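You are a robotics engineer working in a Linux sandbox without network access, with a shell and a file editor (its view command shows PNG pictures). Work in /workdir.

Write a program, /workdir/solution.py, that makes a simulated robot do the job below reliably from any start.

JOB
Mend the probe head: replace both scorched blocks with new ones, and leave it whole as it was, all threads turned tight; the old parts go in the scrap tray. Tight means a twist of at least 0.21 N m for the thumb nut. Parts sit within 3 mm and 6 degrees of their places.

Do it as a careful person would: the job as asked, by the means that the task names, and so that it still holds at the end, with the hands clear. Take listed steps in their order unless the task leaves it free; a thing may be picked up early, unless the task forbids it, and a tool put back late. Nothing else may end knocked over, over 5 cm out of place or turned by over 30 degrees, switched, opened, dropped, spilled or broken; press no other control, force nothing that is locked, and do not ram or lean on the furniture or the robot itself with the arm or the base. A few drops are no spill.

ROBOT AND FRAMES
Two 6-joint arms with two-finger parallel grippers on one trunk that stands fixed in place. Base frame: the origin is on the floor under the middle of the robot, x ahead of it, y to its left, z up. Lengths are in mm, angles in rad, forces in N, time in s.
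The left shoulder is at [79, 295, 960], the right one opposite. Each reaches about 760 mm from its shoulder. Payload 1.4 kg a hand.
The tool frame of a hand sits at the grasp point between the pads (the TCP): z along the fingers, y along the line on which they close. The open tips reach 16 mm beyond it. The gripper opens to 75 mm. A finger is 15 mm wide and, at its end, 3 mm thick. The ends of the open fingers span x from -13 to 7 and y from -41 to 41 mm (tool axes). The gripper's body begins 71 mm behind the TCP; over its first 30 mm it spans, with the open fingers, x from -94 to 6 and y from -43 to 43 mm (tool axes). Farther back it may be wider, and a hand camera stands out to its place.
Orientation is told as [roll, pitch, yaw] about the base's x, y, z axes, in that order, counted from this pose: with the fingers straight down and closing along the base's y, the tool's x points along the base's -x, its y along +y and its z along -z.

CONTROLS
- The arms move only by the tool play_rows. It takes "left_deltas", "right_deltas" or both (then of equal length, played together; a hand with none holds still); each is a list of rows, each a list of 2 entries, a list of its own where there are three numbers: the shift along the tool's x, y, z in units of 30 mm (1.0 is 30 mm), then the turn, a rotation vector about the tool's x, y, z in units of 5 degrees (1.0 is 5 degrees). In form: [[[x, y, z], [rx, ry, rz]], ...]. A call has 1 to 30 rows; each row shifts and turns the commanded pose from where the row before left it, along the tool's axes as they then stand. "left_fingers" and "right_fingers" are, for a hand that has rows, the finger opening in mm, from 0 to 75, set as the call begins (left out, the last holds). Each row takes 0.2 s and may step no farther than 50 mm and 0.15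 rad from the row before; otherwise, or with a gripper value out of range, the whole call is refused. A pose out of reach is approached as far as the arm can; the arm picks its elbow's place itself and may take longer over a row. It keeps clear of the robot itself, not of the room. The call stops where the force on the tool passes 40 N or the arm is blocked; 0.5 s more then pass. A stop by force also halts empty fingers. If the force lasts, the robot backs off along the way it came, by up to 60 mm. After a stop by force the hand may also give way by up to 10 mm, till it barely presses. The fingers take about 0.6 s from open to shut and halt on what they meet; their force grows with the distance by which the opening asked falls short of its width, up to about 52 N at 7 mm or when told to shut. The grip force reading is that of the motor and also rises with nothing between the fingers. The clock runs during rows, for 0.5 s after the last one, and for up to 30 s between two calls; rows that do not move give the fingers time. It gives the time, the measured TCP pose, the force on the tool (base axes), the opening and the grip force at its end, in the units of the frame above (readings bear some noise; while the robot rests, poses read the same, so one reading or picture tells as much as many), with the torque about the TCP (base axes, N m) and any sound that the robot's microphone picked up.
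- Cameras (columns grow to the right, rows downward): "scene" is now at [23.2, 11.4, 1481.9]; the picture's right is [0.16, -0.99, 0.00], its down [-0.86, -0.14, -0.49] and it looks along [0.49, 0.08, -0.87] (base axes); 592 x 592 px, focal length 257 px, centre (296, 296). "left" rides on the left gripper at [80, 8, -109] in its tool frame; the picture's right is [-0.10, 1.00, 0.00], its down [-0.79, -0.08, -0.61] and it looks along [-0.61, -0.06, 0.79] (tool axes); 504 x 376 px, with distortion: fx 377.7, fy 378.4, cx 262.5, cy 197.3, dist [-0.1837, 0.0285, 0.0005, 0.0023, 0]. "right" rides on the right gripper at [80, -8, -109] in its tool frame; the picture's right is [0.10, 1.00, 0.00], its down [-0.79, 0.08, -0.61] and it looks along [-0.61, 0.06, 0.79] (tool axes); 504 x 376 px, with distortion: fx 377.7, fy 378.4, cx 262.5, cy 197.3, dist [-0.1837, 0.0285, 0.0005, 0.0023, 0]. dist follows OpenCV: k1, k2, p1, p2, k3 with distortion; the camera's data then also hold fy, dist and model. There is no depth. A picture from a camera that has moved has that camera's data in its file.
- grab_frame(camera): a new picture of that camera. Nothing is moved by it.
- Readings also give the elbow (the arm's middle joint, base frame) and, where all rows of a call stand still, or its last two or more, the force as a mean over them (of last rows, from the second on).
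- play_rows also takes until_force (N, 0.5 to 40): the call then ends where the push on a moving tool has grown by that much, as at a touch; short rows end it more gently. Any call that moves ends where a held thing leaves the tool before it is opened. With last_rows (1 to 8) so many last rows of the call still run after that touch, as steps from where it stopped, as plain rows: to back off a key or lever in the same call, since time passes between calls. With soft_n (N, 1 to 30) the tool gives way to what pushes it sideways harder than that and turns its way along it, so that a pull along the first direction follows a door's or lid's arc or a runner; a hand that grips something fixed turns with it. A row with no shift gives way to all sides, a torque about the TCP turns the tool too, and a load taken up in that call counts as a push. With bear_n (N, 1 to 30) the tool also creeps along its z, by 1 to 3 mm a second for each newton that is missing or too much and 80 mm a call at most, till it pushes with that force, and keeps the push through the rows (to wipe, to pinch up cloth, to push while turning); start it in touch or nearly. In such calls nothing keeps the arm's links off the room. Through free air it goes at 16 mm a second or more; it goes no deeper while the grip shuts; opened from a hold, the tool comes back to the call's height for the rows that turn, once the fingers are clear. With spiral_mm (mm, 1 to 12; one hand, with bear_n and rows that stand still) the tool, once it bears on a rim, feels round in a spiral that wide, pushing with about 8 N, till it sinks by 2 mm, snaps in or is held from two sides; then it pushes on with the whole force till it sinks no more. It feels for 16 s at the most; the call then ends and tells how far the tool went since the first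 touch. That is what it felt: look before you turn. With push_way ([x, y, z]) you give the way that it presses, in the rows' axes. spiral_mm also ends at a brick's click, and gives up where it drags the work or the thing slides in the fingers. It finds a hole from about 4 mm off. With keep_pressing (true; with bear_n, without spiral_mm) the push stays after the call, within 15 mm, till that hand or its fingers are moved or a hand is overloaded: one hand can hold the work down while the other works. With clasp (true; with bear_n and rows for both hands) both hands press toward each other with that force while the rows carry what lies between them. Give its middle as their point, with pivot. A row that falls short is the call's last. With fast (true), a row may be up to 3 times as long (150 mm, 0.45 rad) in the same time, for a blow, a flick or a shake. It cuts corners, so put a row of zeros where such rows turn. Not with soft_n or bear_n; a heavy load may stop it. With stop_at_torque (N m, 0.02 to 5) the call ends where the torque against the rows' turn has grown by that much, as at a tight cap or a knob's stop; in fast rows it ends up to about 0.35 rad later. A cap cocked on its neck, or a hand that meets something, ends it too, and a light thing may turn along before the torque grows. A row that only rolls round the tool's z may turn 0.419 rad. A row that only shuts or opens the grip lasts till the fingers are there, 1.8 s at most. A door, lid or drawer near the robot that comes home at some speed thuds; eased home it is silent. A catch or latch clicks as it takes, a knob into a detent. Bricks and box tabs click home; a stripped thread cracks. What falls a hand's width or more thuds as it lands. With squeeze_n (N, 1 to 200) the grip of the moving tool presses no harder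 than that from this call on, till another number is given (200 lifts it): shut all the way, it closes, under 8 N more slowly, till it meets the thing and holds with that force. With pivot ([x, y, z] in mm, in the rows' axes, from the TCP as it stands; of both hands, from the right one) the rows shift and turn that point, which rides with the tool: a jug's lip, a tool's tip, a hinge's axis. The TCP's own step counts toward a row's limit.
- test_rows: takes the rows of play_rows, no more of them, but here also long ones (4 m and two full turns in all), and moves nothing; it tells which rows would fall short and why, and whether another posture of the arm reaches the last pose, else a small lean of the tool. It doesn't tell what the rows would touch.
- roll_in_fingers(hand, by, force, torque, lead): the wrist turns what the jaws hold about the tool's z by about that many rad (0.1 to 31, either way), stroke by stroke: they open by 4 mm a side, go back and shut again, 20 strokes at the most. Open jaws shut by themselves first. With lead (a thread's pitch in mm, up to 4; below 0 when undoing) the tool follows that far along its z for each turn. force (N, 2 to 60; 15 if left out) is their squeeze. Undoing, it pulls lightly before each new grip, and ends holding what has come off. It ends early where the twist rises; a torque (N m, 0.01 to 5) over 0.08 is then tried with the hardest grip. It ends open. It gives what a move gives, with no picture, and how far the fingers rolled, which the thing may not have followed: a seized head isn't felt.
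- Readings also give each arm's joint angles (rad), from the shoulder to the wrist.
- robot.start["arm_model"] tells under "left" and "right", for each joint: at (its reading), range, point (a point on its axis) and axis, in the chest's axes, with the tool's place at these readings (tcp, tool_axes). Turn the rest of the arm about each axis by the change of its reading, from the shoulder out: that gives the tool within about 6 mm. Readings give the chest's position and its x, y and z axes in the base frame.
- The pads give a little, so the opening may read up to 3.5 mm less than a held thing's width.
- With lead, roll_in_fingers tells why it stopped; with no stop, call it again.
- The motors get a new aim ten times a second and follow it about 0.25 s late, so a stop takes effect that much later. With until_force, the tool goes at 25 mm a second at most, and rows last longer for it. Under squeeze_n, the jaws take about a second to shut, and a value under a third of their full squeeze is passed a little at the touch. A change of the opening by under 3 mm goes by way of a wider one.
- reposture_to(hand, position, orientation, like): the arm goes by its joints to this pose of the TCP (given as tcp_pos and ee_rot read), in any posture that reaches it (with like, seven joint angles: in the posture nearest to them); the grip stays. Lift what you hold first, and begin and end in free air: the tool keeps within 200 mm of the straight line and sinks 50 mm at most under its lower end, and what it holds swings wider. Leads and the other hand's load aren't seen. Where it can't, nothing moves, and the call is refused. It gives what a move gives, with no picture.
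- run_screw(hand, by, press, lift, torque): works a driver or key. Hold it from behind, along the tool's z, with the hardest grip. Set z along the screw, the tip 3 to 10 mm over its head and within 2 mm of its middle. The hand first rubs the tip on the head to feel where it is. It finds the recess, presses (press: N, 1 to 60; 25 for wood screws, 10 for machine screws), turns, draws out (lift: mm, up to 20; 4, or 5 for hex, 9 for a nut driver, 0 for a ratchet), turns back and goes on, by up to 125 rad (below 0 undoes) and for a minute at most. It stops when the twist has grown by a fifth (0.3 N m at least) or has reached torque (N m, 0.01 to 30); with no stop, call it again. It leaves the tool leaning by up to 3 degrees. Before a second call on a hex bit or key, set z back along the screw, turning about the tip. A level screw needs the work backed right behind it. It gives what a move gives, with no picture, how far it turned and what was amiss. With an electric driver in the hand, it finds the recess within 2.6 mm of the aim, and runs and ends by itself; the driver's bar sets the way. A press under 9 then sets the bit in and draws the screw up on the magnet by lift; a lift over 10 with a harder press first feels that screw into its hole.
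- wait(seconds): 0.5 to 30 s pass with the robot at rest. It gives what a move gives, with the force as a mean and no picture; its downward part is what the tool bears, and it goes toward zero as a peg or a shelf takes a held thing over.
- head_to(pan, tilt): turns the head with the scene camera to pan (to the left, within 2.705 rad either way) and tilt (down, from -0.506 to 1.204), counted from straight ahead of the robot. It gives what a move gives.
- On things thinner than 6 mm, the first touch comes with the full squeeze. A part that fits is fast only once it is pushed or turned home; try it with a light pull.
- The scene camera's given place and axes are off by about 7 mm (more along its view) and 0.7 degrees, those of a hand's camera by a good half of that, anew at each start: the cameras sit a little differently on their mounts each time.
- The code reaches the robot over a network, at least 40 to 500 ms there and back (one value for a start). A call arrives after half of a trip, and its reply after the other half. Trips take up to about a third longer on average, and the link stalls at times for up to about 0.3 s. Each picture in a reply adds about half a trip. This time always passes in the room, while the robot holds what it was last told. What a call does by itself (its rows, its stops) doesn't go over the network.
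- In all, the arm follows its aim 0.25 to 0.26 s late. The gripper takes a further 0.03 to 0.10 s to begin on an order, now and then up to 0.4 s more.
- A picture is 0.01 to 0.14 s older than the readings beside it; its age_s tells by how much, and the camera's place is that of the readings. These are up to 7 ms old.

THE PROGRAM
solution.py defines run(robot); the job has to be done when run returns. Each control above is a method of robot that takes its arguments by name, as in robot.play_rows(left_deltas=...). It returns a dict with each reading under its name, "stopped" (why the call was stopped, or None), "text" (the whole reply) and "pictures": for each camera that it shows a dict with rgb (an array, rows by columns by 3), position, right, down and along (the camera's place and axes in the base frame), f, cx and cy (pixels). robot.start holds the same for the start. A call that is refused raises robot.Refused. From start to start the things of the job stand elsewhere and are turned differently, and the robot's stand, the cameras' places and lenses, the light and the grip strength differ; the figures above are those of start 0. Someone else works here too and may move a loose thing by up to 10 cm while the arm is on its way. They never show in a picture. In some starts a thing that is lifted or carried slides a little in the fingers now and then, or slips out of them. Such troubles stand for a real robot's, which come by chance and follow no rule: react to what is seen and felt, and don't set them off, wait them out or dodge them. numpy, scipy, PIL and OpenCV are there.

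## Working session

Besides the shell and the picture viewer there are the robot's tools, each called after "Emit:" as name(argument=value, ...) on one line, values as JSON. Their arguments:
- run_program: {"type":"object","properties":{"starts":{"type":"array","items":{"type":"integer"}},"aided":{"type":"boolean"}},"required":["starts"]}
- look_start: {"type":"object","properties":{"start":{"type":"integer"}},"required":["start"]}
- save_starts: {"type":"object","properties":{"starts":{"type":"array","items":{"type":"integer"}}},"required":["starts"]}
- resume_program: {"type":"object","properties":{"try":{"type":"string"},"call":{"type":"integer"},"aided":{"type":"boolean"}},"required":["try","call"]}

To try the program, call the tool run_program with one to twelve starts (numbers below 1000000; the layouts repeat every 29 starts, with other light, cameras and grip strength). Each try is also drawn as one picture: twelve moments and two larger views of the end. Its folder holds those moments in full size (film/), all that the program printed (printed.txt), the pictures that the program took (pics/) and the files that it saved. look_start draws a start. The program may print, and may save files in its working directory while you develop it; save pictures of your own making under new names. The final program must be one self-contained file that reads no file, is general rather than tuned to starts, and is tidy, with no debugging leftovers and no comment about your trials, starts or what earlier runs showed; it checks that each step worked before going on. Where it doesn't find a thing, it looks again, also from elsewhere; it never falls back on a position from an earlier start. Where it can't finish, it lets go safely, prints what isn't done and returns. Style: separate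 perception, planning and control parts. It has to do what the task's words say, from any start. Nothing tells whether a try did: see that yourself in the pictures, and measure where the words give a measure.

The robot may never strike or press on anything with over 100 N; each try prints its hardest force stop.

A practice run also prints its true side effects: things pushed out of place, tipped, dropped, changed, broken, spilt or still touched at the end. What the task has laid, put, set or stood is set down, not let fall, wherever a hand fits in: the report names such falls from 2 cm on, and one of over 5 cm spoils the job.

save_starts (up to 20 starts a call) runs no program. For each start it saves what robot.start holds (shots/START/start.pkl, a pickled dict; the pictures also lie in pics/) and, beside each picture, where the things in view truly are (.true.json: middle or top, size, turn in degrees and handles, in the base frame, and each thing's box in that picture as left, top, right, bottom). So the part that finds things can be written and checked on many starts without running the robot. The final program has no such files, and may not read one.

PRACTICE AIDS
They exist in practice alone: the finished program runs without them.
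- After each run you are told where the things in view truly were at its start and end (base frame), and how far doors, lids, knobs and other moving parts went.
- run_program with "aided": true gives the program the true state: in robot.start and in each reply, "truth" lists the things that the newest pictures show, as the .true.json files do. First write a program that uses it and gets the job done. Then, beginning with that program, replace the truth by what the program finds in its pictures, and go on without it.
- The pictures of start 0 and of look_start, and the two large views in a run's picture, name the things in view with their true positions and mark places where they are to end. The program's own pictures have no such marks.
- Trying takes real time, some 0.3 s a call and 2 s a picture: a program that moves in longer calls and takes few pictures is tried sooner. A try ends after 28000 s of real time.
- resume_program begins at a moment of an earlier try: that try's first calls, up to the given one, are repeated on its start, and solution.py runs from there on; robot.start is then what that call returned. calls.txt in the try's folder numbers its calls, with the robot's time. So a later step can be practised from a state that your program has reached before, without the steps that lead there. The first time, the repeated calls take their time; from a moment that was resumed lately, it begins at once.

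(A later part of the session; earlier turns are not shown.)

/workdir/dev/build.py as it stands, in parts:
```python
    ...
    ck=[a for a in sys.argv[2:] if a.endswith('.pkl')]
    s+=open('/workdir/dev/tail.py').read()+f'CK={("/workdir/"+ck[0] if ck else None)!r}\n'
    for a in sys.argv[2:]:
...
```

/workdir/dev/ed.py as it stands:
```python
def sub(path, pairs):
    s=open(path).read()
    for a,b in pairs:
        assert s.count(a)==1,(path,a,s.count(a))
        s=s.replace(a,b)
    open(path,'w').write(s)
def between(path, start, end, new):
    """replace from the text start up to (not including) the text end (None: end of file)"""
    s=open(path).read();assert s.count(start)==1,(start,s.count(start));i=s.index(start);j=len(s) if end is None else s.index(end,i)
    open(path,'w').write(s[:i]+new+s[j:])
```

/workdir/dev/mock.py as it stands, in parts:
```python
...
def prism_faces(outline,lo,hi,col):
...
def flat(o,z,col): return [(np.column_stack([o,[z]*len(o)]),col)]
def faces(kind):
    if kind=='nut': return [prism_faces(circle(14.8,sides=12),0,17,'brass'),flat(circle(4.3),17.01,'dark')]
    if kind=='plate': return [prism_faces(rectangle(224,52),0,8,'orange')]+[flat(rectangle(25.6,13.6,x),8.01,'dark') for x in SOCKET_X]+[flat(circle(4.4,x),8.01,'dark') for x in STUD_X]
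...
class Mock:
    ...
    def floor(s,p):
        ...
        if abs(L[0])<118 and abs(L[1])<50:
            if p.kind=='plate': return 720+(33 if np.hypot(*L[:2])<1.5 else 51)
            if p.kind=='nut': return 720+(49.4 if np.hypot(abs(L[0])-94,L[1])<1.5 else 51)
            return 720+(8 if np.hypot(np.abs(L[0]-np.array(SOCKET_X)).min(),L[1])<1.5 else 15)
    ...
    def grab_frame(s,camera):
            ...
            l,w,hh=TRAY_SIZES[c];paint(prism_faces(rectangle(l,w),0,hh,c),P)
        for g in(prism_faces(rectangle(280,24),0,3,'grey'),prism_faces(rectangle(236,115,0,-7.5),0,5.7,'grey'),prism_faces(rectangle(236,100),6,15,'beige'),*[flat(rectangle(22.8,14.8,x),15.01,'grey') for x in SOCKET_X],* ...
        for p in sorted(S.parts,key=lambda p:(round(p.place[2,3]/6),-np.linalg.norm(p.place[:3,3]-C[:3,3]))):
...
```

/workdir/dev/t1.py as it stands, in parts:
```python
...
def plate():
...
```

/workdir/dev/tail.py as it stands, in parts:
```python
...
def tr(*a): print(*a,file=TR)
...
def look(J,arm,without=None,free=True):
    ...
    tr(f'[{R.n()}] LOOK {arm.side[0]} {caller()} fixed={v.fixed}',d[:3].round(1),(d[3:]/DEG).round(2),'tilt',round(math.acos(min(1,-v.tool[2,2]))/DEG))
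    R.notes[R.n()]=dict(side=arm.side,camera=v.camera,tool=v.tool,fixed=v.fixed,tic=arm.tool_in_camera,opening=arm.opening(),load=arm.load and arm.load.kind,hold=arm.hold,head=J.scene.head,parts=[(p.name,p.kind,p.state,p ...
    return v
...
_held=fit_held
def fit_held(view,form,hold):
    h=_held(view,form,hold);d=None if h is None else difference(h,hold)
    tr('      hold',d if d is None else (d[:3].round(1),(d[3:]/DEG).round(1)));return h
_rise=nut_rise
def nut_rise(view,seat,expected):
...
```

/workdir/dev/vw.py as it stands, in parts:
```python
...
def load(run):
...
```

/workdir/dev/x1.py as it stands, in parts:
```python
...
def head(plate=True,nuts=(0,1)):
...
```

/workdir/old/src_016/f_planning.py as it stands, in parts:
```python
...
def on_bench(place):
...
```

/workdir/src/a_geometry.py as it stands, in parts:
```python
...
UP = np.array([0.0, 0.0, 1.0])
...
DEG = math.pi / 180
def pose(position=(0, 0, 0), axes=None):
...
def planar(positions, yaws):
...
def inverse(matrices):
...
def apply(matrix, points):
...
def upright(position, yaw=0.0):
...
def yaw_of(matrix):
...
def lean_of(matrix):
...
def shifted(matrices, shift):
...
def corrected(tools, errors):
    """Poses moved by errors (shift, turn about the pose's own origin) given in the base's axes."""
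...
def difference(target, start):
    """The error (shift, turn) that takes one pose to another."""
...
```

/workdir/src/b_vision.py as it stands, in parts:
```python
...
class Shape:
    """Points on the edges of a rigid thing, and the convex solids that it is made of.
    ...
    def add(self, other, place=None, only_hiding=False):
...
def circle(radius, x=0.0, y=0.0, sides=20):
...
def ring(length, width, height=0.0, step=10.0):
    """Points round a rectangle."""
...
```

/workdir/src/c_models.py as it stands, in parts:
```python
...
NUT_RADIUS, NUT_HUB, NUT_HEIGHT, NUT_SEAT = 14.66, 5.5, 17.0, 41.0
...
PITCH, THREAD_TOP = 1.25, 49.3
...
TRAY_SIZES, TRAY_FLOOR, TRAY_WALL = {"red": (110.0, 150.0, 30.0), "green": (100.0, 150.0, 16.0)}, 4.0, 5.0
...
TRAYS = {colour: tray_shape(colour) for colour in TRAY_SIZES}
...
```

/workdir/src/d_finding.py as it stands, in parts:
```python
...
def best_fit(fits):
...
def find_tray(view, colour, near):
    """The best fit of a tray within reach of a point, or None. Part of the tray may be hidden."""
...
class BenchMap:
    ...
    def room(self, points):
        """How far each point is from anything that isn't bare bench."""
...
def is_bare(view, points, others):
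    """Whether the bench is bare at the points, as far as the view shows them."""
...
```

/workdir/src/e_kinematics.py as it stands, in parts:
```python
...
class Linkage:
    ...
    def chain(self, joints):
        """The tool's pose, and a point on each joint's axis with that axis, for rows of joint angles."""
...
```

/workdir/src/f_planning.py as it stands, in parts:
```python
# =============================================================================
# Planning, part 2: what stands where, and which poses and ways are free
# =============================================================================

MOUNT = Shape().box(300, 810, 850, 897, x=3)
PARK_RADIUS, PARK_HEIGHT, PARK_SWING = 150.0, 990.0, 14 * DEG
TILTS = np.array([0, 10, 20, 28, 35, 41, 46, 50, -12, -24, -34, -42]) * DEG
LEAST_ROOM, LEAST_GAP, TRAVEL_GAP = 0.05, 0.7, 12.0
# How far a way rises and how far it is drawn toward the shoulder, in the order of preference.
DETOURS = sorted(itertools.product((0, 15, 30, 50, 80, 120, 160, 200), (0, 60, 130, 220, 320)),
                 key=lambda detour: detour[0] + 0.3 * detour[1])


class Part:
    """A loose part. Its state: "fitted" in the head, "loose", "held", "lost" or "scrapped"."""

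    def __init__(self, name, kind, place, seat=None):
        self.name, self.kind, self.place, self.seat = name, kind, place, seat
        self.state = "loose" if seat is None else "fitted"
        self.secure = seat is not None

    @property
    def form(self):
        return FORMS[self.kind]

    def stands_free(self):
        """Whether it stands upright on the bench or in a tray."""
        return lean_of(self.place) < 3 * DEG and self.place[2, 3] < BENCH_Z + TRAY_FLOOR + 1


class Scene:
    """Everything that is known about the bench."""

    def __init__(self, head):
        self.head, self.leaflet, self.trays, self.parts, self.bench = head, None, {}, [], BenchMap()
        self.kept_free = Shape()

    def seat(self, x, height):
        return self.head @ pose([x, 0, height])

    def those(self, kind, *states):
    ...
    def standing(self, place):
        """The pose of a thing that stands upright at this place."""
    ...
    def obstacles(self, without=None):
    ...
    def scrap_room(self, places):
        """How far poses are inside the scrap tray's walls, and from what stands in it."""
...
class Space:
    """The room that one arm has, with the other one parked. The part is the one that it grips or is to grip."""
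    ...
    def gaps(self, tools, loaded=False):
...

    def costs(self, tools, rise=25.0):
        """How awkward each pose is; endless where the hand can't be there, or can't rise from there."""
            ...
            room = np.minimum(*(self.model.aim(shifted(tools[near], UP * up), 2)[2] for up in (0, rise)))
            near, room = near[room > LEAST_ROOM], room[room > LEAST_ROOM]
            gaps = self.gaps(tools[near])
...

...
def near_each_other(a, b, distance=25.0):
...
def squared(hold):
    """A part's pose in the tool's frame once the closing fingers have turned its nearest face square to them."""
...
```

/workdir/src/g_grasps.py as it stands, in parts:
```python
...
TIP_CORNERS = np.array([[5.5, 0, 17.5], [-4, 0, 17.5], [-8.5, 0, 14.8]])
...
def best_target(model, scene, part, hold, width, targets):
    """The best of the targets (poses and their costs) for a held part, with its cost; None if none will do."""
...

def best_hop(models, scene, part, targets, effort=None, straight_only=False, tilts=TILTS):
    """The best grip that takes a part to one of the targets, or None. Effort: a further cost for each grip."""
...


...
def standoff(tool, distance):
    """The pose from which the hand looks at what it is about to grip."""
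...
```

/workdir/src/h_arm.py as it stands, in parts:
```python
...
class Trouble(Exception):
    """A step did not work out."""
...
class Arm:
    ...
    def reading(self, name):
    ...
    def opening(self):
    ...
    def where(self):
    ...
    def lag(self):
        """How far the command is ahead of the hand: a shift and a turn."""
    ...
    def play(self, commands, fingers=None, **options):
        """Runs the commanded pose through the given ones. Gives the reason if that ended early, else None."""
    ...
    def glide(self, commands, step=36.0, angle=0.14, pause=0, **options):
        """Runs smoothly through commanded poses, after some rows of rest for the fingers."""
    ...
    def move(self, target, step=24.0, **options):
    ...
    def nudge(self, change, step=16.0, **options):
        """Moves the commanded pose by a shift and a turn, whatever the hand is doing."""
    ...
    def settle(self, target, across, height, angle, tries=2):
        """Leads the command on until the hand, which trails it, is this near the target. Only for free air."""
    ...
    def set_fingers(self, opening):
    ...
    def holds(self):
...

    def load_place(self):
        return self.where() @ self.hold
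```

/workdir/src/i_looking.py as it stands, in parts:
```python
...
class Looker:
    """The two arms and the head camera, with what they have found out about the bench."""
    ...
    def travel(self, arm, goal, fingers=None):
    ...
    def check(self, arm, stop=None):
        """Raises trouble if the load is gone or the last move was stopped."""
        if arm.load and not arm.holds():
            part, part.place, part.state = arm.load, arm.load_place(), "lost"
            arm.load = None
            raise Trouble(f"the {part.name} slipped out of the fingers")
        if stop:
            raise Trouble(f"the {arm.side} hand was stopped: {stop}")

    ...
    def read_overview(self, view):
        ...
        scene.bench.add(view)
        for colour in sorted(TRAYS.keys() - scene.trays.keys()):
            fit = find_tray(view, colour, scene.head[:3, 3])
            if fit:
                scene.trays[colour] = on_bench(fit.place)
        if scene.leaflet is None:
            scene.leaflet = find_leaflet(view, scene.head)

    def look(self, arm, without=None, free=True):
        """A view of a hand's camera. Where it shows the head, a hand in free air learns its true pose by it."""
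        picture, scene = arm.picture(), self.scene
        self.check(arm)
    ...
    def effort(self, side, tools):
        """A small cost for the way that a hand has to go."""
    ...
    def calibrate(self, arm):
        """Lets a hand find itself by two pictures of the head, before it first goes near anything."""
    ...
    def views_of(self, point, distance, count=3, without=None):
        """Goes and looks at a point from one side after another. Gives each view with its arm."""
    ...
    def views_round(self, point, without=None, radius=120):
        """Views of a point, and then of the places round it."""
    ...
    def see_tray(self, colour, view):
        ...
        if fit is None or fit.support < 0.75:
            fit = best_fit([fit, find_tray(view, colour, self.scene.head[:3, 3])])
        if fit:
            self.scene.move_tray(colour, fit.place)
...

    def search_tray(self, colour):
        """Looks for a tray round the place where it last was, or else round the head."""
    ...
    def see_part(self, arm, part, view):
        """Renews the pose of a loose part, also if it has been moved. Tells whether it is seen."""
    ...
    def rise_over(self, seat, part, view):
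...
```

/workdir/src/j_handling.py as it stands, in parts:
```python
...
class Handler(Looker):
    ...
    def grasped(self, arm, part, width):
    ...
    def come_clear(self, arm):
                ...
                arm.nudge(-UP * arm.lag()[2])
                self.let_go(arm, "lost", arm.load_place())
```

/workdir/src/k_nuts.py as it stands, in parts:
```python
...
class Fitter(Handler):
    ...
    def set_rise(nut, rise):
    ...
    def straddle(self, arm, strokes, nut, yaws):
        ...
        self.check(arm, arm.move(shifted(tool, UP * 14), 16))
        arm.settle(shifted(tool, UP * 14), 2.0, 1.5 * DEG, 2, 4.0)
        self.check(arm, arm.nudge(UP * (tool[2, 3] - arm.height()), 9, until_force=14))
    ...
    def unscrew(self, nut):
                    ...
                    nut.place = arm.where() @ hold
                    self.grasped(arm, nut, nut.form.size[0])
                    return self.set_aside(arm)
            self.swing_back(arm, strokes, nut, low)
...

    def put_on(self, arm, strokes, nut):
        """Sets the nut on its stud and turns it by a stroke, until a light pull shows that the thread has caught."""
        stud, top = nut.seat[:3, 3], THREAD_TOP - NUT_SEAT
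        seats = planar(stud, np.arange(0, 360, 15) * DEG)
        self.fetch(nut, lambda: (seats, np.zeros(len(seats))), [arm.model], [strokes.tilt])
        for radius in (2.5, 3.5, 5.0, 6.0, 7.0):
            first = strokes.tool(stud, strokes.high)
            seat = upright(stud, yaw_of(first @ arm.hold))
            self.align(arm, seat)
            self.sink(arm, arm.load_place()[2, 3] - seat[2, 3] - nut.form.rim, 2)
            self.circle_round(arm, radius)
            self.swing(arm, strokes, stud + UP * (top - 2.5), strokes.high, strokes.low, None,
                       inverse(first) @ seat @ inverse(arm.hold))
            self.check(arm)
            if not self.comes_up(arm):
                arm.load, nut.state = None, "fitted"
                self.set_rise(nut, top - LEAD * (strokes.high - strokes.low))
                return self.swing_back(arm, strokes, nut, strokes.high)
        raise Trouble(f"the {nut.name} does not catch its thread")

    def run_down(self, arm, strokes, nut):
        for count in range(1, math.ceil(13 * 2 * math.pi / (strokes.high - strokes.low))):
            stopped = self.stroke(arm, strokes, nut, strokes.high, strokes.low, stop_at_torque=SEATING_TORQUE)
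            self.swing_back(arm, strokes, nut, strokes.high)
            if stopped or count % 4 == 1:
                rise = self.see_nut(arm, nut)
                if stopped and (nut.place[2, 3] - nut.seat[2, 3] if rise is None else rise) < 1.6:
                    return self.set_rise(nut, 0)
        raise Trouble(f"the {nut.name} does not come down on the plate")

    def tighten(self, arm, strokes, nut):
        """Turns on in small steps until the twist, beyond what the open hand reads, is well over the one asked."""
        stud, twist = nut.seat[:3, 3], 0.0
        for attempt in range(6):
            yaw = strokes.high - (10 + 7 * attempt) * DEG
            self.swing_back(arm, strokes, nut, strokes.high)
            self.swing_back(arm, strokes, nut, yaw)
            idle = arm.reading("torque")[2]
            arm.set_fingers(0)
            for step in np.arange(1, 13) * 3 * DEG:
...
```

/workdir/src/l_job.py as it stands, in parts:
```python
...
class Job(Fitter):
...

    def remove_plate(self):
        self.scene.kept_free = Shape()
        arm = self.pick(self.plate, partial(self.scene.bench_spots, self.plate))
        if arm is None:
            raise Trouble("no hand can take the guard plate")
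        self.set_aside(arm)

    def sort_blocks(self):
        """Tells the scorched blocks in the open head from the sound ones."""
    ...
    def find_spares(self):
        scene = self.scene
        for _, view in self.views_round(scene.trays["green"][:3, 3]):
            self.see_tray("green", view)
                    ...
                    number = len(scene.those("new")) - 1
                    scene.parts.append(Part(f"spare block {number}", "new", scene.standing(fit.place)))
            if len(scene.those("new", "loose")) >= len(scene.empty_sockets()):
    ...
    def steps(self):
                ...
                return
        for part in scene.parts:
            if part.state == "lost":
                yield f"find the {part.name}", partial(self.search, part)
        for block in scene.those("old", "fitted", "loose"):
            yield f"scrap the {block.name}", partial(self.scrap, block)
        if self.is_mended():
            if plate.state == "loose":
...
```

```bash
cd /workdir && PYTHONPATH=dev python - <<'EOF'
from ed import *
sub('src/i_looking.py',[
('''            fit = best_fit([fit, find_tray(view, colour, self.scene.head[:3, 3])])
''','''            moved = find_tray(view, colour, self.scene.head[:3, 3])
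            fit = moved if fit is None or (moved and moved.support > fit.support + 0.1) else fit
'''),
('''        if arm.load and not arm.holds():
            part, part.place, part.state = arm.load, arm.load_place(), "lost"
            arm.load = None
            raise Trouble(f"the {part.name} slipped out of the fingers")
''','''        if arm.load and not arm.holds():
            raise Trouble(f"the {arm.unload('lost').name} slipped out of the fingers")
'''),
])
sub('src/h_arm.py',[
('''    def load_place(self):
        return self.where() @ self.hold
''','''    def load_place(self):
        return self.where() @ self.hold

    def load_up(self, part, width):
        """Notes that the fingers have shut on a part, which has drawn it into their middle and square to them."""
        hold = inverse(self.where()) @ part.place
        hold[1, 3] -= apply(hold, part.form.middle)[1]
        self.load, self.width = part, width
        self.grasp = self.hold = squared(hold)
        part.state, part.secure = "held", False

    def unload(self, state, place=None):
        """Notes that the hand is rid of its load, and gives that part."""
        part, self.load = self.load, None
        part.state, part.place = state, self.load_place() if place is None else place
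        return part
'''),
])
open('src/j_handling.py','w').write('''# =============================================================================
# Control, part 3: handling the parts
# Targets are given as functions that tell poses and their costs, since each look may change them.
# =============================================================================

FITTING_TILTS = TILTS[np.abs(TILTS) < 30 * DEG]


class Handler(Looker):
    """Picks parts up, puts them down, and fits them to the head."""

    def pick(self, part, targets, models=None, **limits):
        """Takes a part with a grip that suits one of the targets. Gives the arm, or None if there is no such grip."""
        looked = None
        for _ in range(7):
            grip = best_hop(models or self.models, self.scene, part, targets(),
                            lambda each: self.effort(each.side, each.tool), **limits)
            if grip is None:
                return None
            arm = self.arms[grip.side]
            if not arm.calibrated:
                self.calibrate(arm)
            elif looked and looked.side == grip.side and near_each_other(looked.tool, grip.tool):
                self.take(arm, part, grip)
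                return arm
            else:
                self.travel(arm, standoff(grip.tool, 36), grip.opening)
                self.make_sure_of(arm, part)
                looked = grip
        raise Trouble(f"no grip on the {part.name} could be settled on")

    def make_sure_of(self, arm, part):
        view = self.look(arm, part)
        if part.state == "fitted":
            if not view.fixed:
                raise Trouble("the camera does not find the head under the hand")
        elif not self.see_part(arm, part, view):
            part.state = "lost"
            raise Trouble(f"the {part.name} is no longer where it was")

    def take(self, arm, part, grip):
        """From just above a part: goes down round it, grips it and lifts it clear."""
        depth = apply(part.place, part.form.corners)[:, 2].max() - apply(grip.tool, TIP_CORNERS)[:, 2].min()
        above = shifted(grip.tool, UP * (depth + 2))
        self.check(arm, arm.move(above, fingers=grip.opening))
        arm.settle(above, 1.4, 3.0, 1.0 * DEG)
        stop = arm.nudge(UP * (grip.tool[2, 3] - arm.height() - 0.5), 9, until_force=14)
        if stop or arm.height() > grip.tool[2, 3] + 4:
            raise Trouble(f"the fingers met something on their way down to the {part.name}")
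        arm.settle(grip.tool, 1.8, 0.9, 1.3 * DEG)
        arm.set_fingers(0)
        if not grip.width - 4.5 < arm.opening() < grip.width + 2.5:
            found = arm.opening()
            arm.set_fingers(grip.opening)
            raise Trouble(f"the fingers closed to {found:.0f} mm, which is not the {part.name}")
        height = 24 if part.state == "fitted" else 18
        arm.load_up(part, grip.width)
        self.check(arm, arm.nudge(UP * height, 8))
        if arm.lag()[2] > 7:
            raise Trouble(f"the {part.name} does not come up")

    def fetch(self, part, targets, models=None, tilts=FITTING_TILTS):
        """Takes a part with a grip that suits one of the targets, by way of the bench if need be."""
        for _ in range(3):
            arm = self.pick(part, targets, models, straight_only=True, tilts=tilts)
            if arm:
                return arm
            spots = partial(relay_spots, models or self.models, self.scene, part, targets(), tilts)
            arm = self.pick(part, spots)
            if arm is None:
                break
            self.set_aside(arm, spots)
        raise Trouble(f"no hand can take the {part.name} to its place")

    def look_with_load(self, arm, free=True):
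        """A view that also renews how the held part sits in the fingers."""
        view = self.look(arm, free=free)
        hold, slid = fit_held(view, arm.load.form, arm.grasp)
        if hold is not None:
            arm.hold, arm.grasp = hold, hold if slid else arm.grasp
        return view

    def sink(self, arm, drop=0.0, limit=12):
        """Lowers the hand by a drop, and on in short steps until it has stopped following and presses lightly."""
        if drop > 0.5:
            self.check(arm, arm.nudge(-UP * drop, 8))
        heights = [np.inf, np.inf, arm.height()]
        while len(heights) < limit + 3 and heights[-3] - heights[-1] > 2:
            self.check(arm, arm.nudge(-UP * 2.5))
            heights.append(arm.height())

    def let_go(self, arm, state, place):
        """Eases off what the hand presses on, opens the fingers and rises."""
        arm.unload(state, place)
        arm.glide(shifted(arm.command, UP * 3)[None])
        arm.set_fingers(arm.opening() + 9)
        self.check(arm, arm.nudge(UP * 30, 12))

    def put_down(self, arm, targets, hover, is_free):
        """Sets the held part down on the best of the targets that a look shows to be free."""
        part, tried = arm.load, []
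        for _ in range(8):
            places, costs = targets()
            fresh = np.ones(len(places), bool)
            for other in tried:
                fresh &= np.linalg.norm(places[:, :3, 3] - other[:3, 3], axis=1) > 20
            place = best_target(arm.model, self.scene, part, arm.grasp, arm.width, (places[fresh], costs[fresh]))[0]
            if place is None:
                break
            tried.append(place)
            try:
                self.travel(arm, shifted(place, UP * hover) @ inverse(arm.hold))
            except NoWay:
                continue
            if is_free(self.look_with_load(arm), place):
                tool = place @ inverse(arm.hold)
                self.check(arm, arm.move(shifted(tool, UP * 7), 12))
                self.sink(arm, arm.height() - tool[2, 3], 6)
                return self.let_go(arm, "loose", shifted(place, difference(arm.load_place(), place)[:3] * [1, 1, 0]))
        raise Trouble(f"there is no place to set the {part.name} down")

    def set_aside(self, arm, spots=None):
        """Sets the held part down on the bare bench."""
        form = arm.load.form

        def is_free(view, place):
            others = Shape().add(form.shape, arm.load_place()).add(self.scene.obstacles())
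            return is_bare(view, apply(on_bench(place), ring(*form.size[:2] + 10, 0, 6)), others)

        self.put_down(arm, spots or partial(self.scene.bench_spots, arm.load), 18, is_free)

    def move_aside(self, part):
        """Takes a part from where it lies to the bare bench."""
        arm = self.pick(part, partial(self.scene.bench_spots, part))
        if arm is None:
            raise Trouble(f"no hand can take the {part.name}")
        self.set_aside(arm)

    def scrap(self, block):
        """Sets an old block down in the scrap tray."""
        scene, spots = self.scene, partial(self.scene.scrap_spots, block)

        def is_free(view, place):
            if not self.see_tray("red", view):
                self.set_aside(arm)
                self.search_tray("red")
                raise Trouble("the scrap tray was no longer where it had been")
            return scene.scrap_room(pose(apply(place, block.form.middle))) > 21 and np.isfinite(
                best_target(arm.model, scene, block, arm.grasp, arm.width, (place[None], np.zeros(1)))[1])

        arm = self.fetch(block, spots, tilts=TILTS)
        self.put_down(arm, spots, TRAY_SIZES["red"][2] + 6, is_free)
        self.make_sure_of(arm, block)

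    def align(self, arm, seat):
        """Holds the part just short of entering its seat, by what the camera shows of the part and of the head."""
        form = arm.load.form
        self.travel(arm, shifted(seat, UP * form.hover) @ inverse(arm.hold))
        for _ in range(2):
            if not self.look_with_load(arm).fixed:
                raise Trouble("the camera does not find the head under the hand")
            tool = shifted(seat, UP * (form.rim + 4)) @ inverse(arm.hold)
            drop = arm.height() - tool[2, 3]
            if drop > 6:
                arm.settle(shifted(tool, UP * drop), 1.5, 4.0, 1.0 * DEG)
                self.check(arm, arm.nudge(UP * (tool[2, 3] - arm.height()), 10))
            arm.settle(tool, 0.7, 2.5, 0.5 * DEG)

    def circle_round(self, arm, radius, swing):
        """Leads the command out and back along a spiral, swinging it to and fro about the upright."""
        shares = np.linspace(0, 1, 25)[1:]
        angles, sizes = 6 * math.pi * shares, np.minimum(0.4 + 0.75 * shares, 4.2 * (1 - shares))
        changes = np.zeros((len(shares), 6))
        changes[:, 0], changes[:, 1] = radius * sizes * np.cos(angles), radius * sizes * np.sin(angles)
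        changes[:, 5] = swing * sizes * np.sin(1.7 * angles)
        self.check(arm, arm.play(corrected(np.tile(arm.command, (len(changes), 1, 1)), changes)))

    def feel_in(self, arm, seat):
        """Lowers the aligned part onto its seat, feeling round where it catches. Tells whether it got there."""
        form = arm.load.form
        depth = seat[2, 3] + min(2.5, form.rim / 2)
        self.sink(arm, arm.load_place()[2, 3] - seat[2, 3] - form.rim)
        for radius in (3.0, 4.5, 6.0):
            if arm.load_place()[2, 3] < depth:
                break
            self.check(arm, arm.nudge([*0.7 * (seat - arm.load_place())[:2, 3], 3.0]))
            self.circle_round(arm, radius, 0 if form.round else radius * 8 / form.size[0] * DEG)
            self.sink(arm)
        return arm.load_place()[2, 3] < depth

    def lift_off(self, arm, seat):
        self.check(arm, arm.nudge(UP * (seat[2, 3] + arm.load.form.hover - arm.load_place()[2, 3] - arm.lag()[2]), 8))

    def fit(self, part, seats):
        """Puts a block or the plate on one of the seats."""
        targets = np.array(seats), np.zeros(len(seats))
        arm = self.fetch(part, lambda: targets)
        for _ in range(4):
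            seat = seat_for(arm.model, self.scene, part, arm.grasp, arm.width, targets[0])
            if seat is None:
                raise Trouble(f"the {part.name} sits too far askew in the fingers")
            self.align(arm, seat)
            if self.feel_in(arm, seat):
                view = self.look_with_load(arm, free=False)
                if np.linalg.norm((view.tool @ arm.hold - seat)[:3, 3]) < 3.5:
                    part.seat = seat
                    self.let_go(arm, "fitted", seat)
                    return self.check_seat(arm, part)
            self.lift_off(arm, seat)
        raise Trouble(f"the {part.name} does not go in")

    def check_seat(self, arm, part):
        """Looks at a part that has just been fitted, from elsewhere too if it doesn't seem to be in its seat."""
        further = (view for _, view in self.views_of(part.seat[:3, 3], 200, 2, part))
        rises = (self.rise_over(part.seat, part, view) for view in itertools.chain([self.look(arm, part)], further))
        part.secure = any(rise is not None and rise < 2.0 for rise in rises)
        if not part.secure:
            part.state = "lost"
            raise Trouble(f"the {part.name} is not in its seat")

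    def come_clear(self, arm):
        """After trouble: lets go of what isn't a load, or of a load that is stuck, and rises."""
        if arm.load and not arm.holds():
            arm.unload("lost")
        if not arm.load and arm.opening() > 5 and arm.reading("grasp_force") > 10:
            arm.set_fingers(arm.opening() + 10)
        if Space(arm.model, self.scene, arm.opening(), arm.load, arm.hold).gaps(arm.where()[None], True)[0] < 15:
            stop = arm.nudge(UP * (25 - arm.lag()[2]), 8, until_force=25)
            if arm.load and (stop or arm.lag()[2] > 7):
                arm.nudge(-UP * (arm.lag()[2] + 3))
                self.let_go(arm, "lost", None)
''')
sub('src/g_grasps.py',[
('''def best_hop(''','''def seat_for(model, scene, part, hold, width, seats):
    """The seat that a held part goes to best, with a little more leeway than its grip was planned with; or None."""
    tools = seats @ inverse(hold)
    costs = Space(model, scene, width + 4, part).costs(shifted(tools, UP * 1.5), least_room=0.0)
    return seats[costs.argmin()] if np.isfinite(costs).any() else None


def best_hop('''),
])
sub('src/f_planning.py',[
('def costs(self, tools, rise=25.0):','def costs(self, tools, rise=25.0, least_room=LEAST_ROOM):'),
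('near, room = near[room > LEAST_ROOM], room[room > LEAST_ROOM]','near, room = near[room > least_room], room[room > least_room]'),
])

sub('src/k_nuts.py',[
('arm.settle(shifted(tool, UP * 14), 2.0, 1.5 * DEG, 2, 4.0)','arm.settle(shifted(tool, UP * 14), 2.0, 4.0, 1.5 * DEG)'),
('''                    self.grasped(arm, nut, nut.form.size[0])
''','''                    arm.load_up(nut, nut.form.size[0])
                    self.check(arm, arm.set_fingers(0))
'''),
])
between('src/k_nuts.py','    def put_on(','    def tighten(','''    def put_on(self, arm, strokes, nut):
        """Sets the nut on its stud and turns it by a stroke, until a light pull shows that the thread has caught."""
        top = THREAD_TOP - NUT_SEAT
        start, seats = nut.seat[:3, 3] + UP * top, planar(nut.seat[:3, 3], np.arange(0, 360, 15) * DEG)
        self.fetch(nut, lambda: (seats, np.zeros(len(seats))), [arm.model], [strokes.tilt])
        for _ in range(5):
            first = strokes.tool(start, strokes.high)
            seat = upright(start, yaw_of(first @ arm.hold))
            self.align(arm, seat)
            if not self.feel_in(arm, seat):
                self.lift_off(arm, seat)
                continue
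            pressed = np.r_[start[:2], arm.load_place()[2, 3] - 2.5]
            self.swing(arm, strokes, pressed, strokes.high, strokes.low, None, inverse(first) @ seat @ inverse(arm.hold))
            self.check(arm)
            if not self.comes_up(arm):
                arm.unload("fitted")
                self.set_rise(nut, top - LEAD * (strokes.high - strokes.low))
                return self.swing_back(arm, strokes, nut, strokes.high)
            self.check(arm)
        raise Trouble(f"the {nut.name} does not catch its thread")

    def run_down(self, arm, strokes, nut):
        """Turns the nut until it meets the plate. One that runs hard before that is taken off again."""
        stops = 0
        for count in range(1, math.ceil(13 * 2 * math.pi / (strokes.high - strokes.low))):
            stopped = self.stroke(arm, strokes, nut, strokes.high, strokes.low, stop_at_torque=SEATING_TORQUE)
            stops = stops + 1 if stopped else 0
            self.swing_back(arm, strokes, nut, strokes.high)
            if stopped or count % 4 == 1:
                rise = self.see_nut(arm, nut)
                if stopped and (nut.place[2, 3] - nut.seat[2, 3] if rise is None else rise) < 1.6:
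                    return self.set_rise(nut, 0)
            if stops == 4:
                self.unscrew(nut)
                break
        raise Trouble(f"the {nut.name} does not come down on the plate")

''')

between('src/l_job.py','    def remove_plate(','    def sort_blocks(','''    def remove_plate(self):
        self.scene.kept_free = Shape()
        self.move_aside(self.plate)

''')
sub('src/l_job.py',[
('''        for _, view in self.views_round(scene.trays["green"][:3, 3]):''','''        for _, view in self.views_round(scene.trays.get("green", scene.head)[:3, 3]):'''),
('Part(f"spare block {number}", "new", scene.standing(fit.place))','Part(f"spare block {number}", "new", fit.place)'),
('''        for part in scene.parts:
            if part.state == "lost":
                yield f"find the {part.name}", partial(self.search, part)
        for block in scene.those("old", "fitted", "loose"):
            yield f"scrap the {block.name}", partial(self.scrap, block)
''','''        for colour in sorted(TRAYS.keys() - scene.trays.keys()):
            yield f"find the {colour} tray", partial(self.search_tray, colour)
        for part in scene.parts:
            if part.state == "lost":
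                yield f"find the {part.name}", partial(self.search, part)
            elif part.state == "loose" and part.kind != "old" and not part.stands_free():
                yield f"stand the {part.name} on the bench", partial(self.move_aside, part)
        for block in scene.those("old", "fitted", "loose") if "red" in scene.trays else ():
            yield f"scrap the {block.name}", partial(self.scrap, block)
'''),
('''        self.let_go(arm, "lost", arm.load_place())''','''        self.let_go(arm, "lost", None)'''),
])

sub('dev/tail.py',[
('''    h=_held(view,form,hold);d=None if h is None else difference(h,hold)
    tr('      hold',d if d is None else (d[:3].round(1),(d[3:]/DEG).round(1)));return h
''','''    h,slid=_held(view,form,hold);d=None if h is None else difference(h,hold)
    tr('      hold',d if d is None else (d[:3].round(1),(d[3:]/DEG).round(1)),'SLID'*int(slid));return h,slid
_srise=seat_rise
def seat_rise(view,form,seat,others):
    r=_srise(view,form,seat,others);tr('      seat rise',r and round(r,1));return r
_sight=Looker.sighting
def sighting(J,part,view):
    r=_sight(J,part,view);tr('      sighting',part.name,r if r is None else ((inverse(J.scene.head)@r)[:3,3].round(1),round(lean_of(r)/DEG)));return r
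Looker.sighting=sighting
_tray=Looker.see_tray
def see_tray(J,colour,view):
    b=J.scene.trays.get(colour);r=_tray(J,colour,view)
    if r: d=difference(J.scene.trays[colour],np.eye(4) if b is None else b);tr('      tray',colour,d[:2].round(1),round(d[5]/DEG,1))
    return r
Looker.see_tray=see_tray
'''),
('hold=arm.hold,head','hold=arm.hold,grasp=arm.grasp,head'),
])
sub('dev/mock.py',[
("[prism_faces(circle(14.8,sides=12),0,17,'brass'),flat(circle(4.3),17.01,'dark')]","[prism_faces(circle(9,sides=12),0,5.5,'brass'),prism_faces(circle(14.8,sides=12),5.5,17,'brass'),flat(circle(4.3),17.01,'dark')]"),
("<1.5 else 51)\n            if p.kind=='nut': return 720+(49.4 if np.hypot(abs(L[0])-94,L[1])<1.5 else 51)","<1.5 else 53)\n            if p.kind=='nut':\n                r=np.hypot(abs(L[0])-94,L[1]);return 720+(49.4 if r<1.2 else 53 if r<9 else 41 if abs(L[1])<26 else 15)"),
("prism_faces(circle(4,x),33,51,'grey')","prism_faces(circle(4,x),33,53,'grey')"),
])
EOF
cat dev/plan1.py dev/truths.py; python dev/build.py dev && cd dev && python mock.py 0 2>&1 | tail -30
```

```text
from truths import *
def models_of(s):
    d=pickle.load(open(f'/workdir/shots/{s}/start.pkl','rb'))
    chest=pose(d["chest position"], Rotation.from_matrix(np.transpose(d["chest axes"])).as_matrix())
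    return [ArmModel(h,Linkage(d['arm_model'][h],chest)) for h in('left','right')]
def scene_of(s):
    T=truths(s);up=lambda t,z=720:upright([*t['centre'][:2],z],t['yaw']*DEG)
    g=lambda n:[t for t in T if t['name']==n]
    S=Scene(up(g('guard plate')[0]))
    if g('leaflet'): S.leaflet=up(g('leaflet')[0])
    else: S.leaflet=S.head@pose([0,240,0])
    S.trays['red']=up(g('scrap tray')[0])
    if g('green spares tray'): S.trays['green']=up(g('green spares tray')[0])
    P=lambda n,k,x,z:Part(n,k,S.seat(x,z),S.seat(x,z))
    S.parts=[P('nutA','nut',-94,41),P('nutB','nut',94,41),P('plate','plate',0,33)]+[P(f'b{i}','old' if i%2==0 else 'new',x,8) for i,x in enumerate(SOCKET_X)]
    S.parts+=[Part('spare','new',up(t,724)) for t in g('probe block') if t['centre'][2]<745]
    L=apply(inverse(S.head),S.bench.cells)
    class V: match=staticmethod(lambda c,p:1.0*((L[...,1]>-200)&(L[...,1]<400)&(L[...,0]<470)&(S.bench.cells[...,0]>185)))
    S.bench.add(V)
    return S
def gs(g): return None if g is None else f"{g.side[0]} yaw{math.degrees(yaw_of(g.tool@pose(axes=FINGERS_DOWN))):.0f} t{math.degrees(math.acos(-g.tool[2,2])):.0f} w{g.width:.0f} sk{g.skew/DEG:.0f} c{g.cost:.1f}"
if __name__=='__main__':
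  for s in [int(a) for a in sys.argv[1:]] or range(29):
    M=models_of(s);S=scene_of(s);t0=time.time();out=[]
    for n in S.those('nut'):
        k=plan_strokes(M,S,n);out.append(k and f'{k.side[0]} t{k.tilt/DEG:.0f} {k.low/DEG:.0f}+{(k.high-k.low)/DEG:.0f}')
    t1=time.time()
    S.parts=S.parts[2:]
    pl=S.parts[0]
    out.append(gs(best_hop(M,S,pl,S.free_spots(224,52,np.array([0,20,-20,45,-45,90])*DEG,pl.place[:3,3]))))
    t2=time.time()
    S.parts=S.parts[1:]
    olds=S.those('old');S.parts=[p for p in S.parts if p.kind!='old']
    for p in S.those('new','loose'):
        seats=np.array([o.seat@upright([0,0,0],y) for o in olds for y in(0,math.pi)])
        g=best_hop(M,S,p,(seats,np.zeros(4)),straight_only=True)
        r=np.linalg.norm(p.place[:2,3]-[60,-300])
        if g is None: out.append(f'r{r:.0f} STAGE '+str(gs(best_hop(M,S,p,S.free_spots(34,34,np.arange(0,360,30)*DEG,S.head[:3,3])))))
        else: out.append(f'r{r:.0f} '+gs(g))
    print(s,' | '.join(map(str,out)),np.round([t1-t0,t2-t1,time.time()-t2],1))
from dl import *
def truths(s):
    T={}
    for c in ['scene','left','right']:
        for t in json.load(open(f'/workdir/shots/{s}/pics/000_{c}.true.json'))['things']:
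            if 'centre' in t: T[(t['name'],tuple(t['centre']))]=t
    for r in glob.glob(f'/workdir/runs/012_start{s}'):
        for h,dd,last,tr in logpics(r):
            for t in tr or []:
                if 'centre' in t: T[(t['name'],tuple(t['centre']))]=t
    return [T[k] for k in sorted(T)]
if __name__=='__main__':
  for s in range(29):
    out=[]
    for t in truths(s):
        if t['name'] in('thumb nut','scorched block'): continue
        if t['name']=='probe block' and t['centre'][2]>745: continue
        out.append(f"{t['name'][:7]} {int(t['centre'][0])},{int(t['centre'][1])},{t.get('yaw')}")
    print(s,' | '.join(out))
START 0
MOCK touch right -3.5 [   1.24 -132.14   14.03]
Could not fit the spare block 1: the spare block 1 is not in its seat.
Could not fit the spare block 1: the spare block 1 is not in its seat.
Could not fit the spare block 1: the spare block 1 is not in its seat.
Could not fit the spare block 1: the spare block 1 is not in its seat.
Could not fit the spare block 1: the spare block 1 is not in its seat.
Could not fit the spare block 2: the spare block 2 is not in its seat.
Could not fit the spare block 2: the spare block 2 is not in its seat.
Could not fit the spare block 2: the spare block 2 is not in its seat.
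Could not fit the spare block 2: the spare block 2 is not in its seat.
Could not fit the spare block 2: the spare block 2 is not in its seat.
Not done: the scorched blocks replaced; the guard plate in its seat; the left thumb nut tight; the right thumb nut tight.
END t 1060 calls 505 pics 142
   nutA [-195  -48    0] | nutB [ 284 -143    0] | plate [   0 -132    0] | b0 RED | b1 [-19   0   8] | b2 RED | b3 [57  0  8] | spare [-167 -106    0] | spare [-134   95    0]
cpu 126
```

```bash
cd /workdir && n=$(grep -n "STEP fit the spare" v/m/0/trace.txt | head -1 | cut -d: -f1); sed -n "$n,+75p" v/m/0/trace.txt | sed -E 's/\[ +/[/g; s/ +/ /g' | cut -c1-190
```

```text
STEP fit the spare block 1 from call 207 t 385.6
[208] t=388 r travel<pick<fetch<fit n=7 f=36 tcp [241.6 -63.3 69. ] lag [-0.1 -0.1 0. ] [-0. -0. -0.] F [0. 0. 0.] Tz 0 w 35.6 
[210] LOOK r make_sure_of<pick<fetch<fit fixed=True [0.2 0.1 -0.1] [0.02 0.16 0.02] tilt 20
 tray green [0. 0.2] -0.0
 see spare block 1 True [0.1 -1.9 0. ] -0.2 dz -1.8
[211] t=390 r move<take<pick<fetch n=1 f=36 tcp [242. -60.1 62.3] lag [-0. -0. -0.] [-0. -0. -0.] F [0. 0. 0.] Tz 0 w 35.6 
[212] t=391 r nudge<take<pick<fetch n=5 tcp [242. -60.1 32.9] lag [-0. -0. -0.] [-0. -0. -0.] F [0. 0. 0.] Tz 0 w 35.6 
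[213] t=392 r set_fingers<take<pick<fetch n=1 f=0 tcp [242. -60.1 32.9] lag [-0. -0. -0.] [-0. -0. -0.] F [0. 0. 0.] Tz 0 w 22.6 
[214] t=394 r nudge<take<pick<fetch n=4 tcp [242. -60.1 50.8] lag [-0. -0. -0.] [-0. -0. -0.] F [0. 0. 0.] Tz 0 w 22.6 load [241. -55.7 21.9] 
[215] t=400 r travel<align<fit<fit_spare n=27 tcp [14.5 -0.1 76.9] lag [0. 0.1 -0. ] [0. 0. 0.] F [0. 0. 0.] Tz 0 w 22.6 load [19. -0.1 48. ] 
[217] LOOK r look_with_load<align<fit<fit_spare fixed=True [-0.1 -0. -0.1] [-0.13 -0.13 0.02] tilt 20
 hold (array([0.1, -0.1, 0.2]), array([-0.1, 0.1, 0. ])) 
[218] t=402 r nudge<align<fit<fit_spare n=5 tcp [14.4 -0.1 48.1] lag [0. 0. -0.] [0. 0. 0.] F [0. 0. 0.] Tz 0 w 22.6 load [18.9 -0.2 19. ] 
[220] LOOK r look_with_load<align<fit<fit_spare fixed=True [0.1 -0.2 0.1] [0.05 0.05 -0.09] tilt 20
 hold (array([0.1, -0.1, 0.1]), array([-0.1, -0.1, -0. ])) 
[221] t=404 r nudge<sink<feel_in<fit n=2 tcp [14.6 -0.1 45. ] lag [0. 0. -1.1] [0. 0. 0.] F [0. 0. 2.] Tz 0 w 22.6 load [19. -0.3 16. ] 
[222] t=405 r nudge<sink<feel_in<fit n=1 tcp [14.6 -0.1 44.2] lag [0. 0. -2.8] [0. 0. 0.] F [0. 0. 6.] Tz 0 w 22.6 load [19. -0.3 15.2] 
[223] t=406 r nudge<sink<feel_in<fit n=1 tcp [14.6 -0.1 43.5] lag [0. 0. -4.6] [0. 0. 0.] F [0. 0. 10.] Tz 0 w 22.6 load [19. -0.3 14.5] 
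[224] t=407 r nudge<feel_in<fit<fit_spare n=1 tcp [14.5 0.1 44.4] lag [0. -0. -2.5] [0. 0. 0.] F [0. 0. 6.] Tz 0 w 22.6 load [19. -0.1 15.4] 
[225] t=412 r circle_round<feel_in<fit<fit_spare n=24 tcp [14.5 0.1 41.9] lag [0. -0. 0.] [0. 0. 0.] F [0. 0. 0.] Tz 0 w 22.6 load [19. -0.1 12.9] 
[226] t=413 r nudge<sink<feel_in<fit n=1 tcp [14.5 0.1 41.2] lag [0. -0. -1.8] [0. 0. 0.] F [0. 0. 4.] Tz 0 w 22.6 load [19. -0.1 12.2] 
[227] t=414 r nudge<sink<feel_in<fit n=1 tcp [14.5 0.1 40.4] lag [0. -0. -3.5] [0. 0. 0.] F [0. 0. 8.] Tz 0 w 22.6 load [19. -0.1 11.4] 
[228] t=415 r nudge<feel_in<fit<fit_spare n=1 tcp [14.6 0.1 41.3] lag [0. 0. -1.4] [0. 0. 0.] F [0. 0. 3.] Tz 0 w 22.6 load [19. -0. 12.3] 
[229] t=421 r circle_round<feel_in<fit<fit_spare n=24 tcp [14.6 0.1 40. ] lag [0. 0. -0.1] [-0. 0. 0.] F [0. 0. 0.] Tz 0 w 22.6 load [19. -0. 11.] 
[230] t=422 r nudge<sink<feel_in<fit n=1 tcp [14.6 0.1 39.2] lag [0. 0. -1.8] [-0. 0. 0.] F [0. 0. 4.] Tz 0 w 22.6 load [19. -0. 10.2] 
[231] t=422 r nudge<sink<feel_in<fit n=1 tcp [14.6 0.1 38.5] lag [0. 0. -3.6] [-0. 0. 0.] F [0. 0. 8.] Tz 0 w 22.6 load [19. -0. 9.5] 
[233] LOOK r look_with_load<fit<fit_spare<traced fixed=True [-0.1 -0. 0.1] [0.04 -0.01 0.01] tilt 20
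 hold (array([-0.5, -0.2, -1. ]), array([-0. , 0.2, -0. ])) 
[234] t=424 r let_go<fit<fit_spare<traced n=1 tcp [14.6 0.1 39.4] lag [0. 0. -1.5] [-0. 0. 0.] F [0. 0. 3.] Tz 0 w 22.6 
[235] t=425 r set_fingers<let_go<fit<fit_spare n=1 f=32 tcp [14.6 0.1 37.9] lag [0. 0. 0.] [-0. 0. 0.] F [0. 0. 0.] Tz 0 w 31.6 
[236] t=426 r nudge<let_go<fit<fit_spare n=4 tcp [14.6 0.1 68. ] lag [0. 0. 0.] [-0. 0. 0.] F [0. 0. 0.] Tz 0 w 31.6 
[238] LOOK r check_seat<fit<fit_spare<traced fixed=True [-0. 0.2 -0. ] [-0.08 0.02 0.06] tilt 20
 seat rise 8.6
[239] t=429 r travel<views_of<check_seat<fit n=6 f=75 tcp [23.3 -1.1 78.1] lag [-0. 0. 0.] [-0. -0. 0.] F [0. 0. 0.] Tz 0 w 75.0 
[241] LOOK r views_of<check_seat<fit<fit_spare fixed=True [-0.4 0.3 -0. ] [-0.06 -0.03 0.01] tilt 12
 seat rise 9.3
[242] t=436 r travel<views_of<check_seat<fit n=28 f=75 tcp [14.7 -1.1 78.1] lag [-0. -0. 0.] [0. -0. 0.] F [0. 0. 0.] Tz 0 w 75.0 
[244] LOOK r views_of<check_seat<fit<fit_spare fixed=True [0.1 -0.1 -0. ] [0.07 0.14 -0. ] tilt 12
 seat rise 8.2
TROUBLE the spare block 1 is not in its seat
STEP find the spare block 1 from call 244 t 436.9
[245] t=439 r travel<views_of<views_round<search n=4 f=75 tcp [1.5 -4.7 142.3] lag [-0. -0. 0.] [0. 0. 0.] F [0. 0. 0.] Tz 0 w 75.0 
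[247] LOOK r views_of<views_round<search<traced fixed=True [0.2 -0.5 -0.1] [0.17 -0.05 -0.02] tilt 25
 seat rise None
 seat rise 9.0
 sighting spare block 1 (array([19., 0., 17.]), 0)
[248] t=441 r travel<views_of<search<traced n=4 f=75 tcp [12.3 -1.8 92.1] lag [-0. -0. -0.1] [-0. 0. 0.] F [0. 0. 0.] Tz 0 w 75.0 
[250] LOOK r views_of<search<traced fixed=True [-0.3 0. -0.2] [0.08 -0.01 -0.02] tilt 12
 seat rise None
 seat rise None
 sighting spare block 1 (array([21.3, 0.7, 15. ]), 0)
STEP stand the spare block 1 on the bench from call 250 t 441.5
[251] t=443 r travel<pick<move_aside<traced n=5 f=36 tcp [22.3 0.7 79.5] lag [-0. -0. 0.] [-0. -0. 0.] F [0. 0. 0.] Tz 0 w 35.6 
[253] LOOK r make_sure_of<pick<move_aside<traced fixed=True [-0.2 0.1 0. ] [-0.02 0.01 -0.01] tilt 0
 see spare block 1 True [-0.1 -0.6 0. ] -0.5 dz -1.5
[254] t=445 r move<take<pick<move_aside n=1 f=36 tcp [22.7 0.2 72.5] lag [0.1 0. 0. ] [-0. 0. 0.] F [0. 0. 0.] Tz 0 w 35.6 
[255] t=447 r nudge<take<pick<move_aside n=5 tcp [22.6 0.2 43.1] lag [0.1 0. 0. ] [-0. 0. 0.] F [0. 0. 0.] Tz 0 w 35.6 
[256] t=448 r set_fingers<take<pick<move_aside n=1 f=0 tcp [22.6 0.2 43.1] lag [0.1 0. 0. ] [-0. 0. 0.] F [0. 0. 0.] Tz 0 w 22.6 
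[257] t=449 r nudge<take<pick<move_aside n=4 tcp [22.6 0.2 61. ] lag [0.1 0. 0. ] [-0. 0. 0.] F [0. 0. 0.] Tz 0 w 22.6 load [21.7 0.2 32.9] 
[258] t=452 r travel<put_down<set_aside<move_aside n=13 tcp [-164.2 -108.5 46.1] lag [-0. 0. 0.] [0. 0. 0.] F [0. 0. 0.] Tz 0 w 22.6 load [-165. -108. 18.] 
[260] LOOK r look_with_load<put_down<set_aside<move_aside fixed=True [-0.1 -0.1 0.2] [0.05 0.01 0.01] tilt 0
 hold (array([0.4, -0.1, -0.2]), array([0. , 0.1, -0.1])) 
[261] t=455 r move<put_down<set_aside<move_aside n=3 tcp [-164.6 -108.4 34.9] lag [0. 0. -0.] [0. 0. 0.] F [0. 0. 0.] Tz 0 w 22.6 load [-165. -108. 7.] 
[262] t=456 r nudge<sink<put_down<set_aside n=2 tcp [-164.6 -108.4 29.1] lag [0. 0. -1.3] [0. 0. 0.] F [0. 0. 3.] Tz 0 w 22.6 load [-165. -108. 1.2] 
[263] t=457 r nudge<sink<put_down<set_aside n=1 tcp [-164.6 -108.4 28.4] lag [0. 0. -3.1] [0. 0. 0.] F [0. 0. 7.] Tz 0 w 22.6 load [-165. -108. 0.5] 
[264] t=458 r nudge<sink<put_down<set_aside n=1 tcp [-164.6 -108.4 27.6] lag [0. 0. -4.8] [0. 0. 0.] F [0. 0. 11.] Tz 0 w 22.6 load [-165. -108. -0.3] 
[265] t=458 r let_go<put_down<set_aside<move_aside n=1 tcp [-164.6 -108.4 28.5] lag [0. 0. -2.7] [0. 0. 0.] F [0. 0. 6.] Tz 0 w 22.6 
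[266] t=459 r set_fingers<let_go<put_down<set_aside n=1 f=32 tcp [-164.6 -108.4 25.8] lag [0. 0. 0.] [0. 0. 0.] F [0. 0. 0.] Tz 0 w 31.6 
[267] t=461 r nudge<let_go<put_down<set_aside n=4 tcp [-164.5 -108.4 55.9] lag [0. 0. 0.] [0. 0. 0.] F [0. 0. 0.] Tz 0 w 31.6 
STEP fit the spare block 1 from call 267 t 460.8
[268] t=462 r travel<pick<fetch<fit n=1 f=36 tcp [-164.2 -108.6 64.5] lag [0. 0. -0.] [-0. 0. 0.] F [0. 0. 0.] Tz 0 w 35.6 
[270] LOOK r make_sure_of<pick<fetch<fit fixed=True [-0. -0.2 0.1] [0.01 -0.02 0.01] tilt 0
 see spare block 1 True [-0.1 0.4 0. ] 0.0 dz -1.6
[271] t=463 r move<take<pick<fetch n=1 f=36 tcp [-164.6 -108.4 57.6] lag [0. -0. -0.1] [0. 0. 0.] F [0. 0. 0.] Tz 0 w 35.6 
[272] t=465 r nudge<take<pick<fetch n=5 tcp [-164.7 -108.3 27.9] lag [0. -0. -0.] [0. 0. 0.] F [0. 0. 0.] Tz 0 w 35.6 
[273] t=466 r set_fingers<take<pick<fetch n=1 f=0 tcp [-164.7 -108.3 27.9] lag [0. -0. -0.] [0. 0. 0.] F [0. 0. 0.] Tz 0 w 22.6 
```

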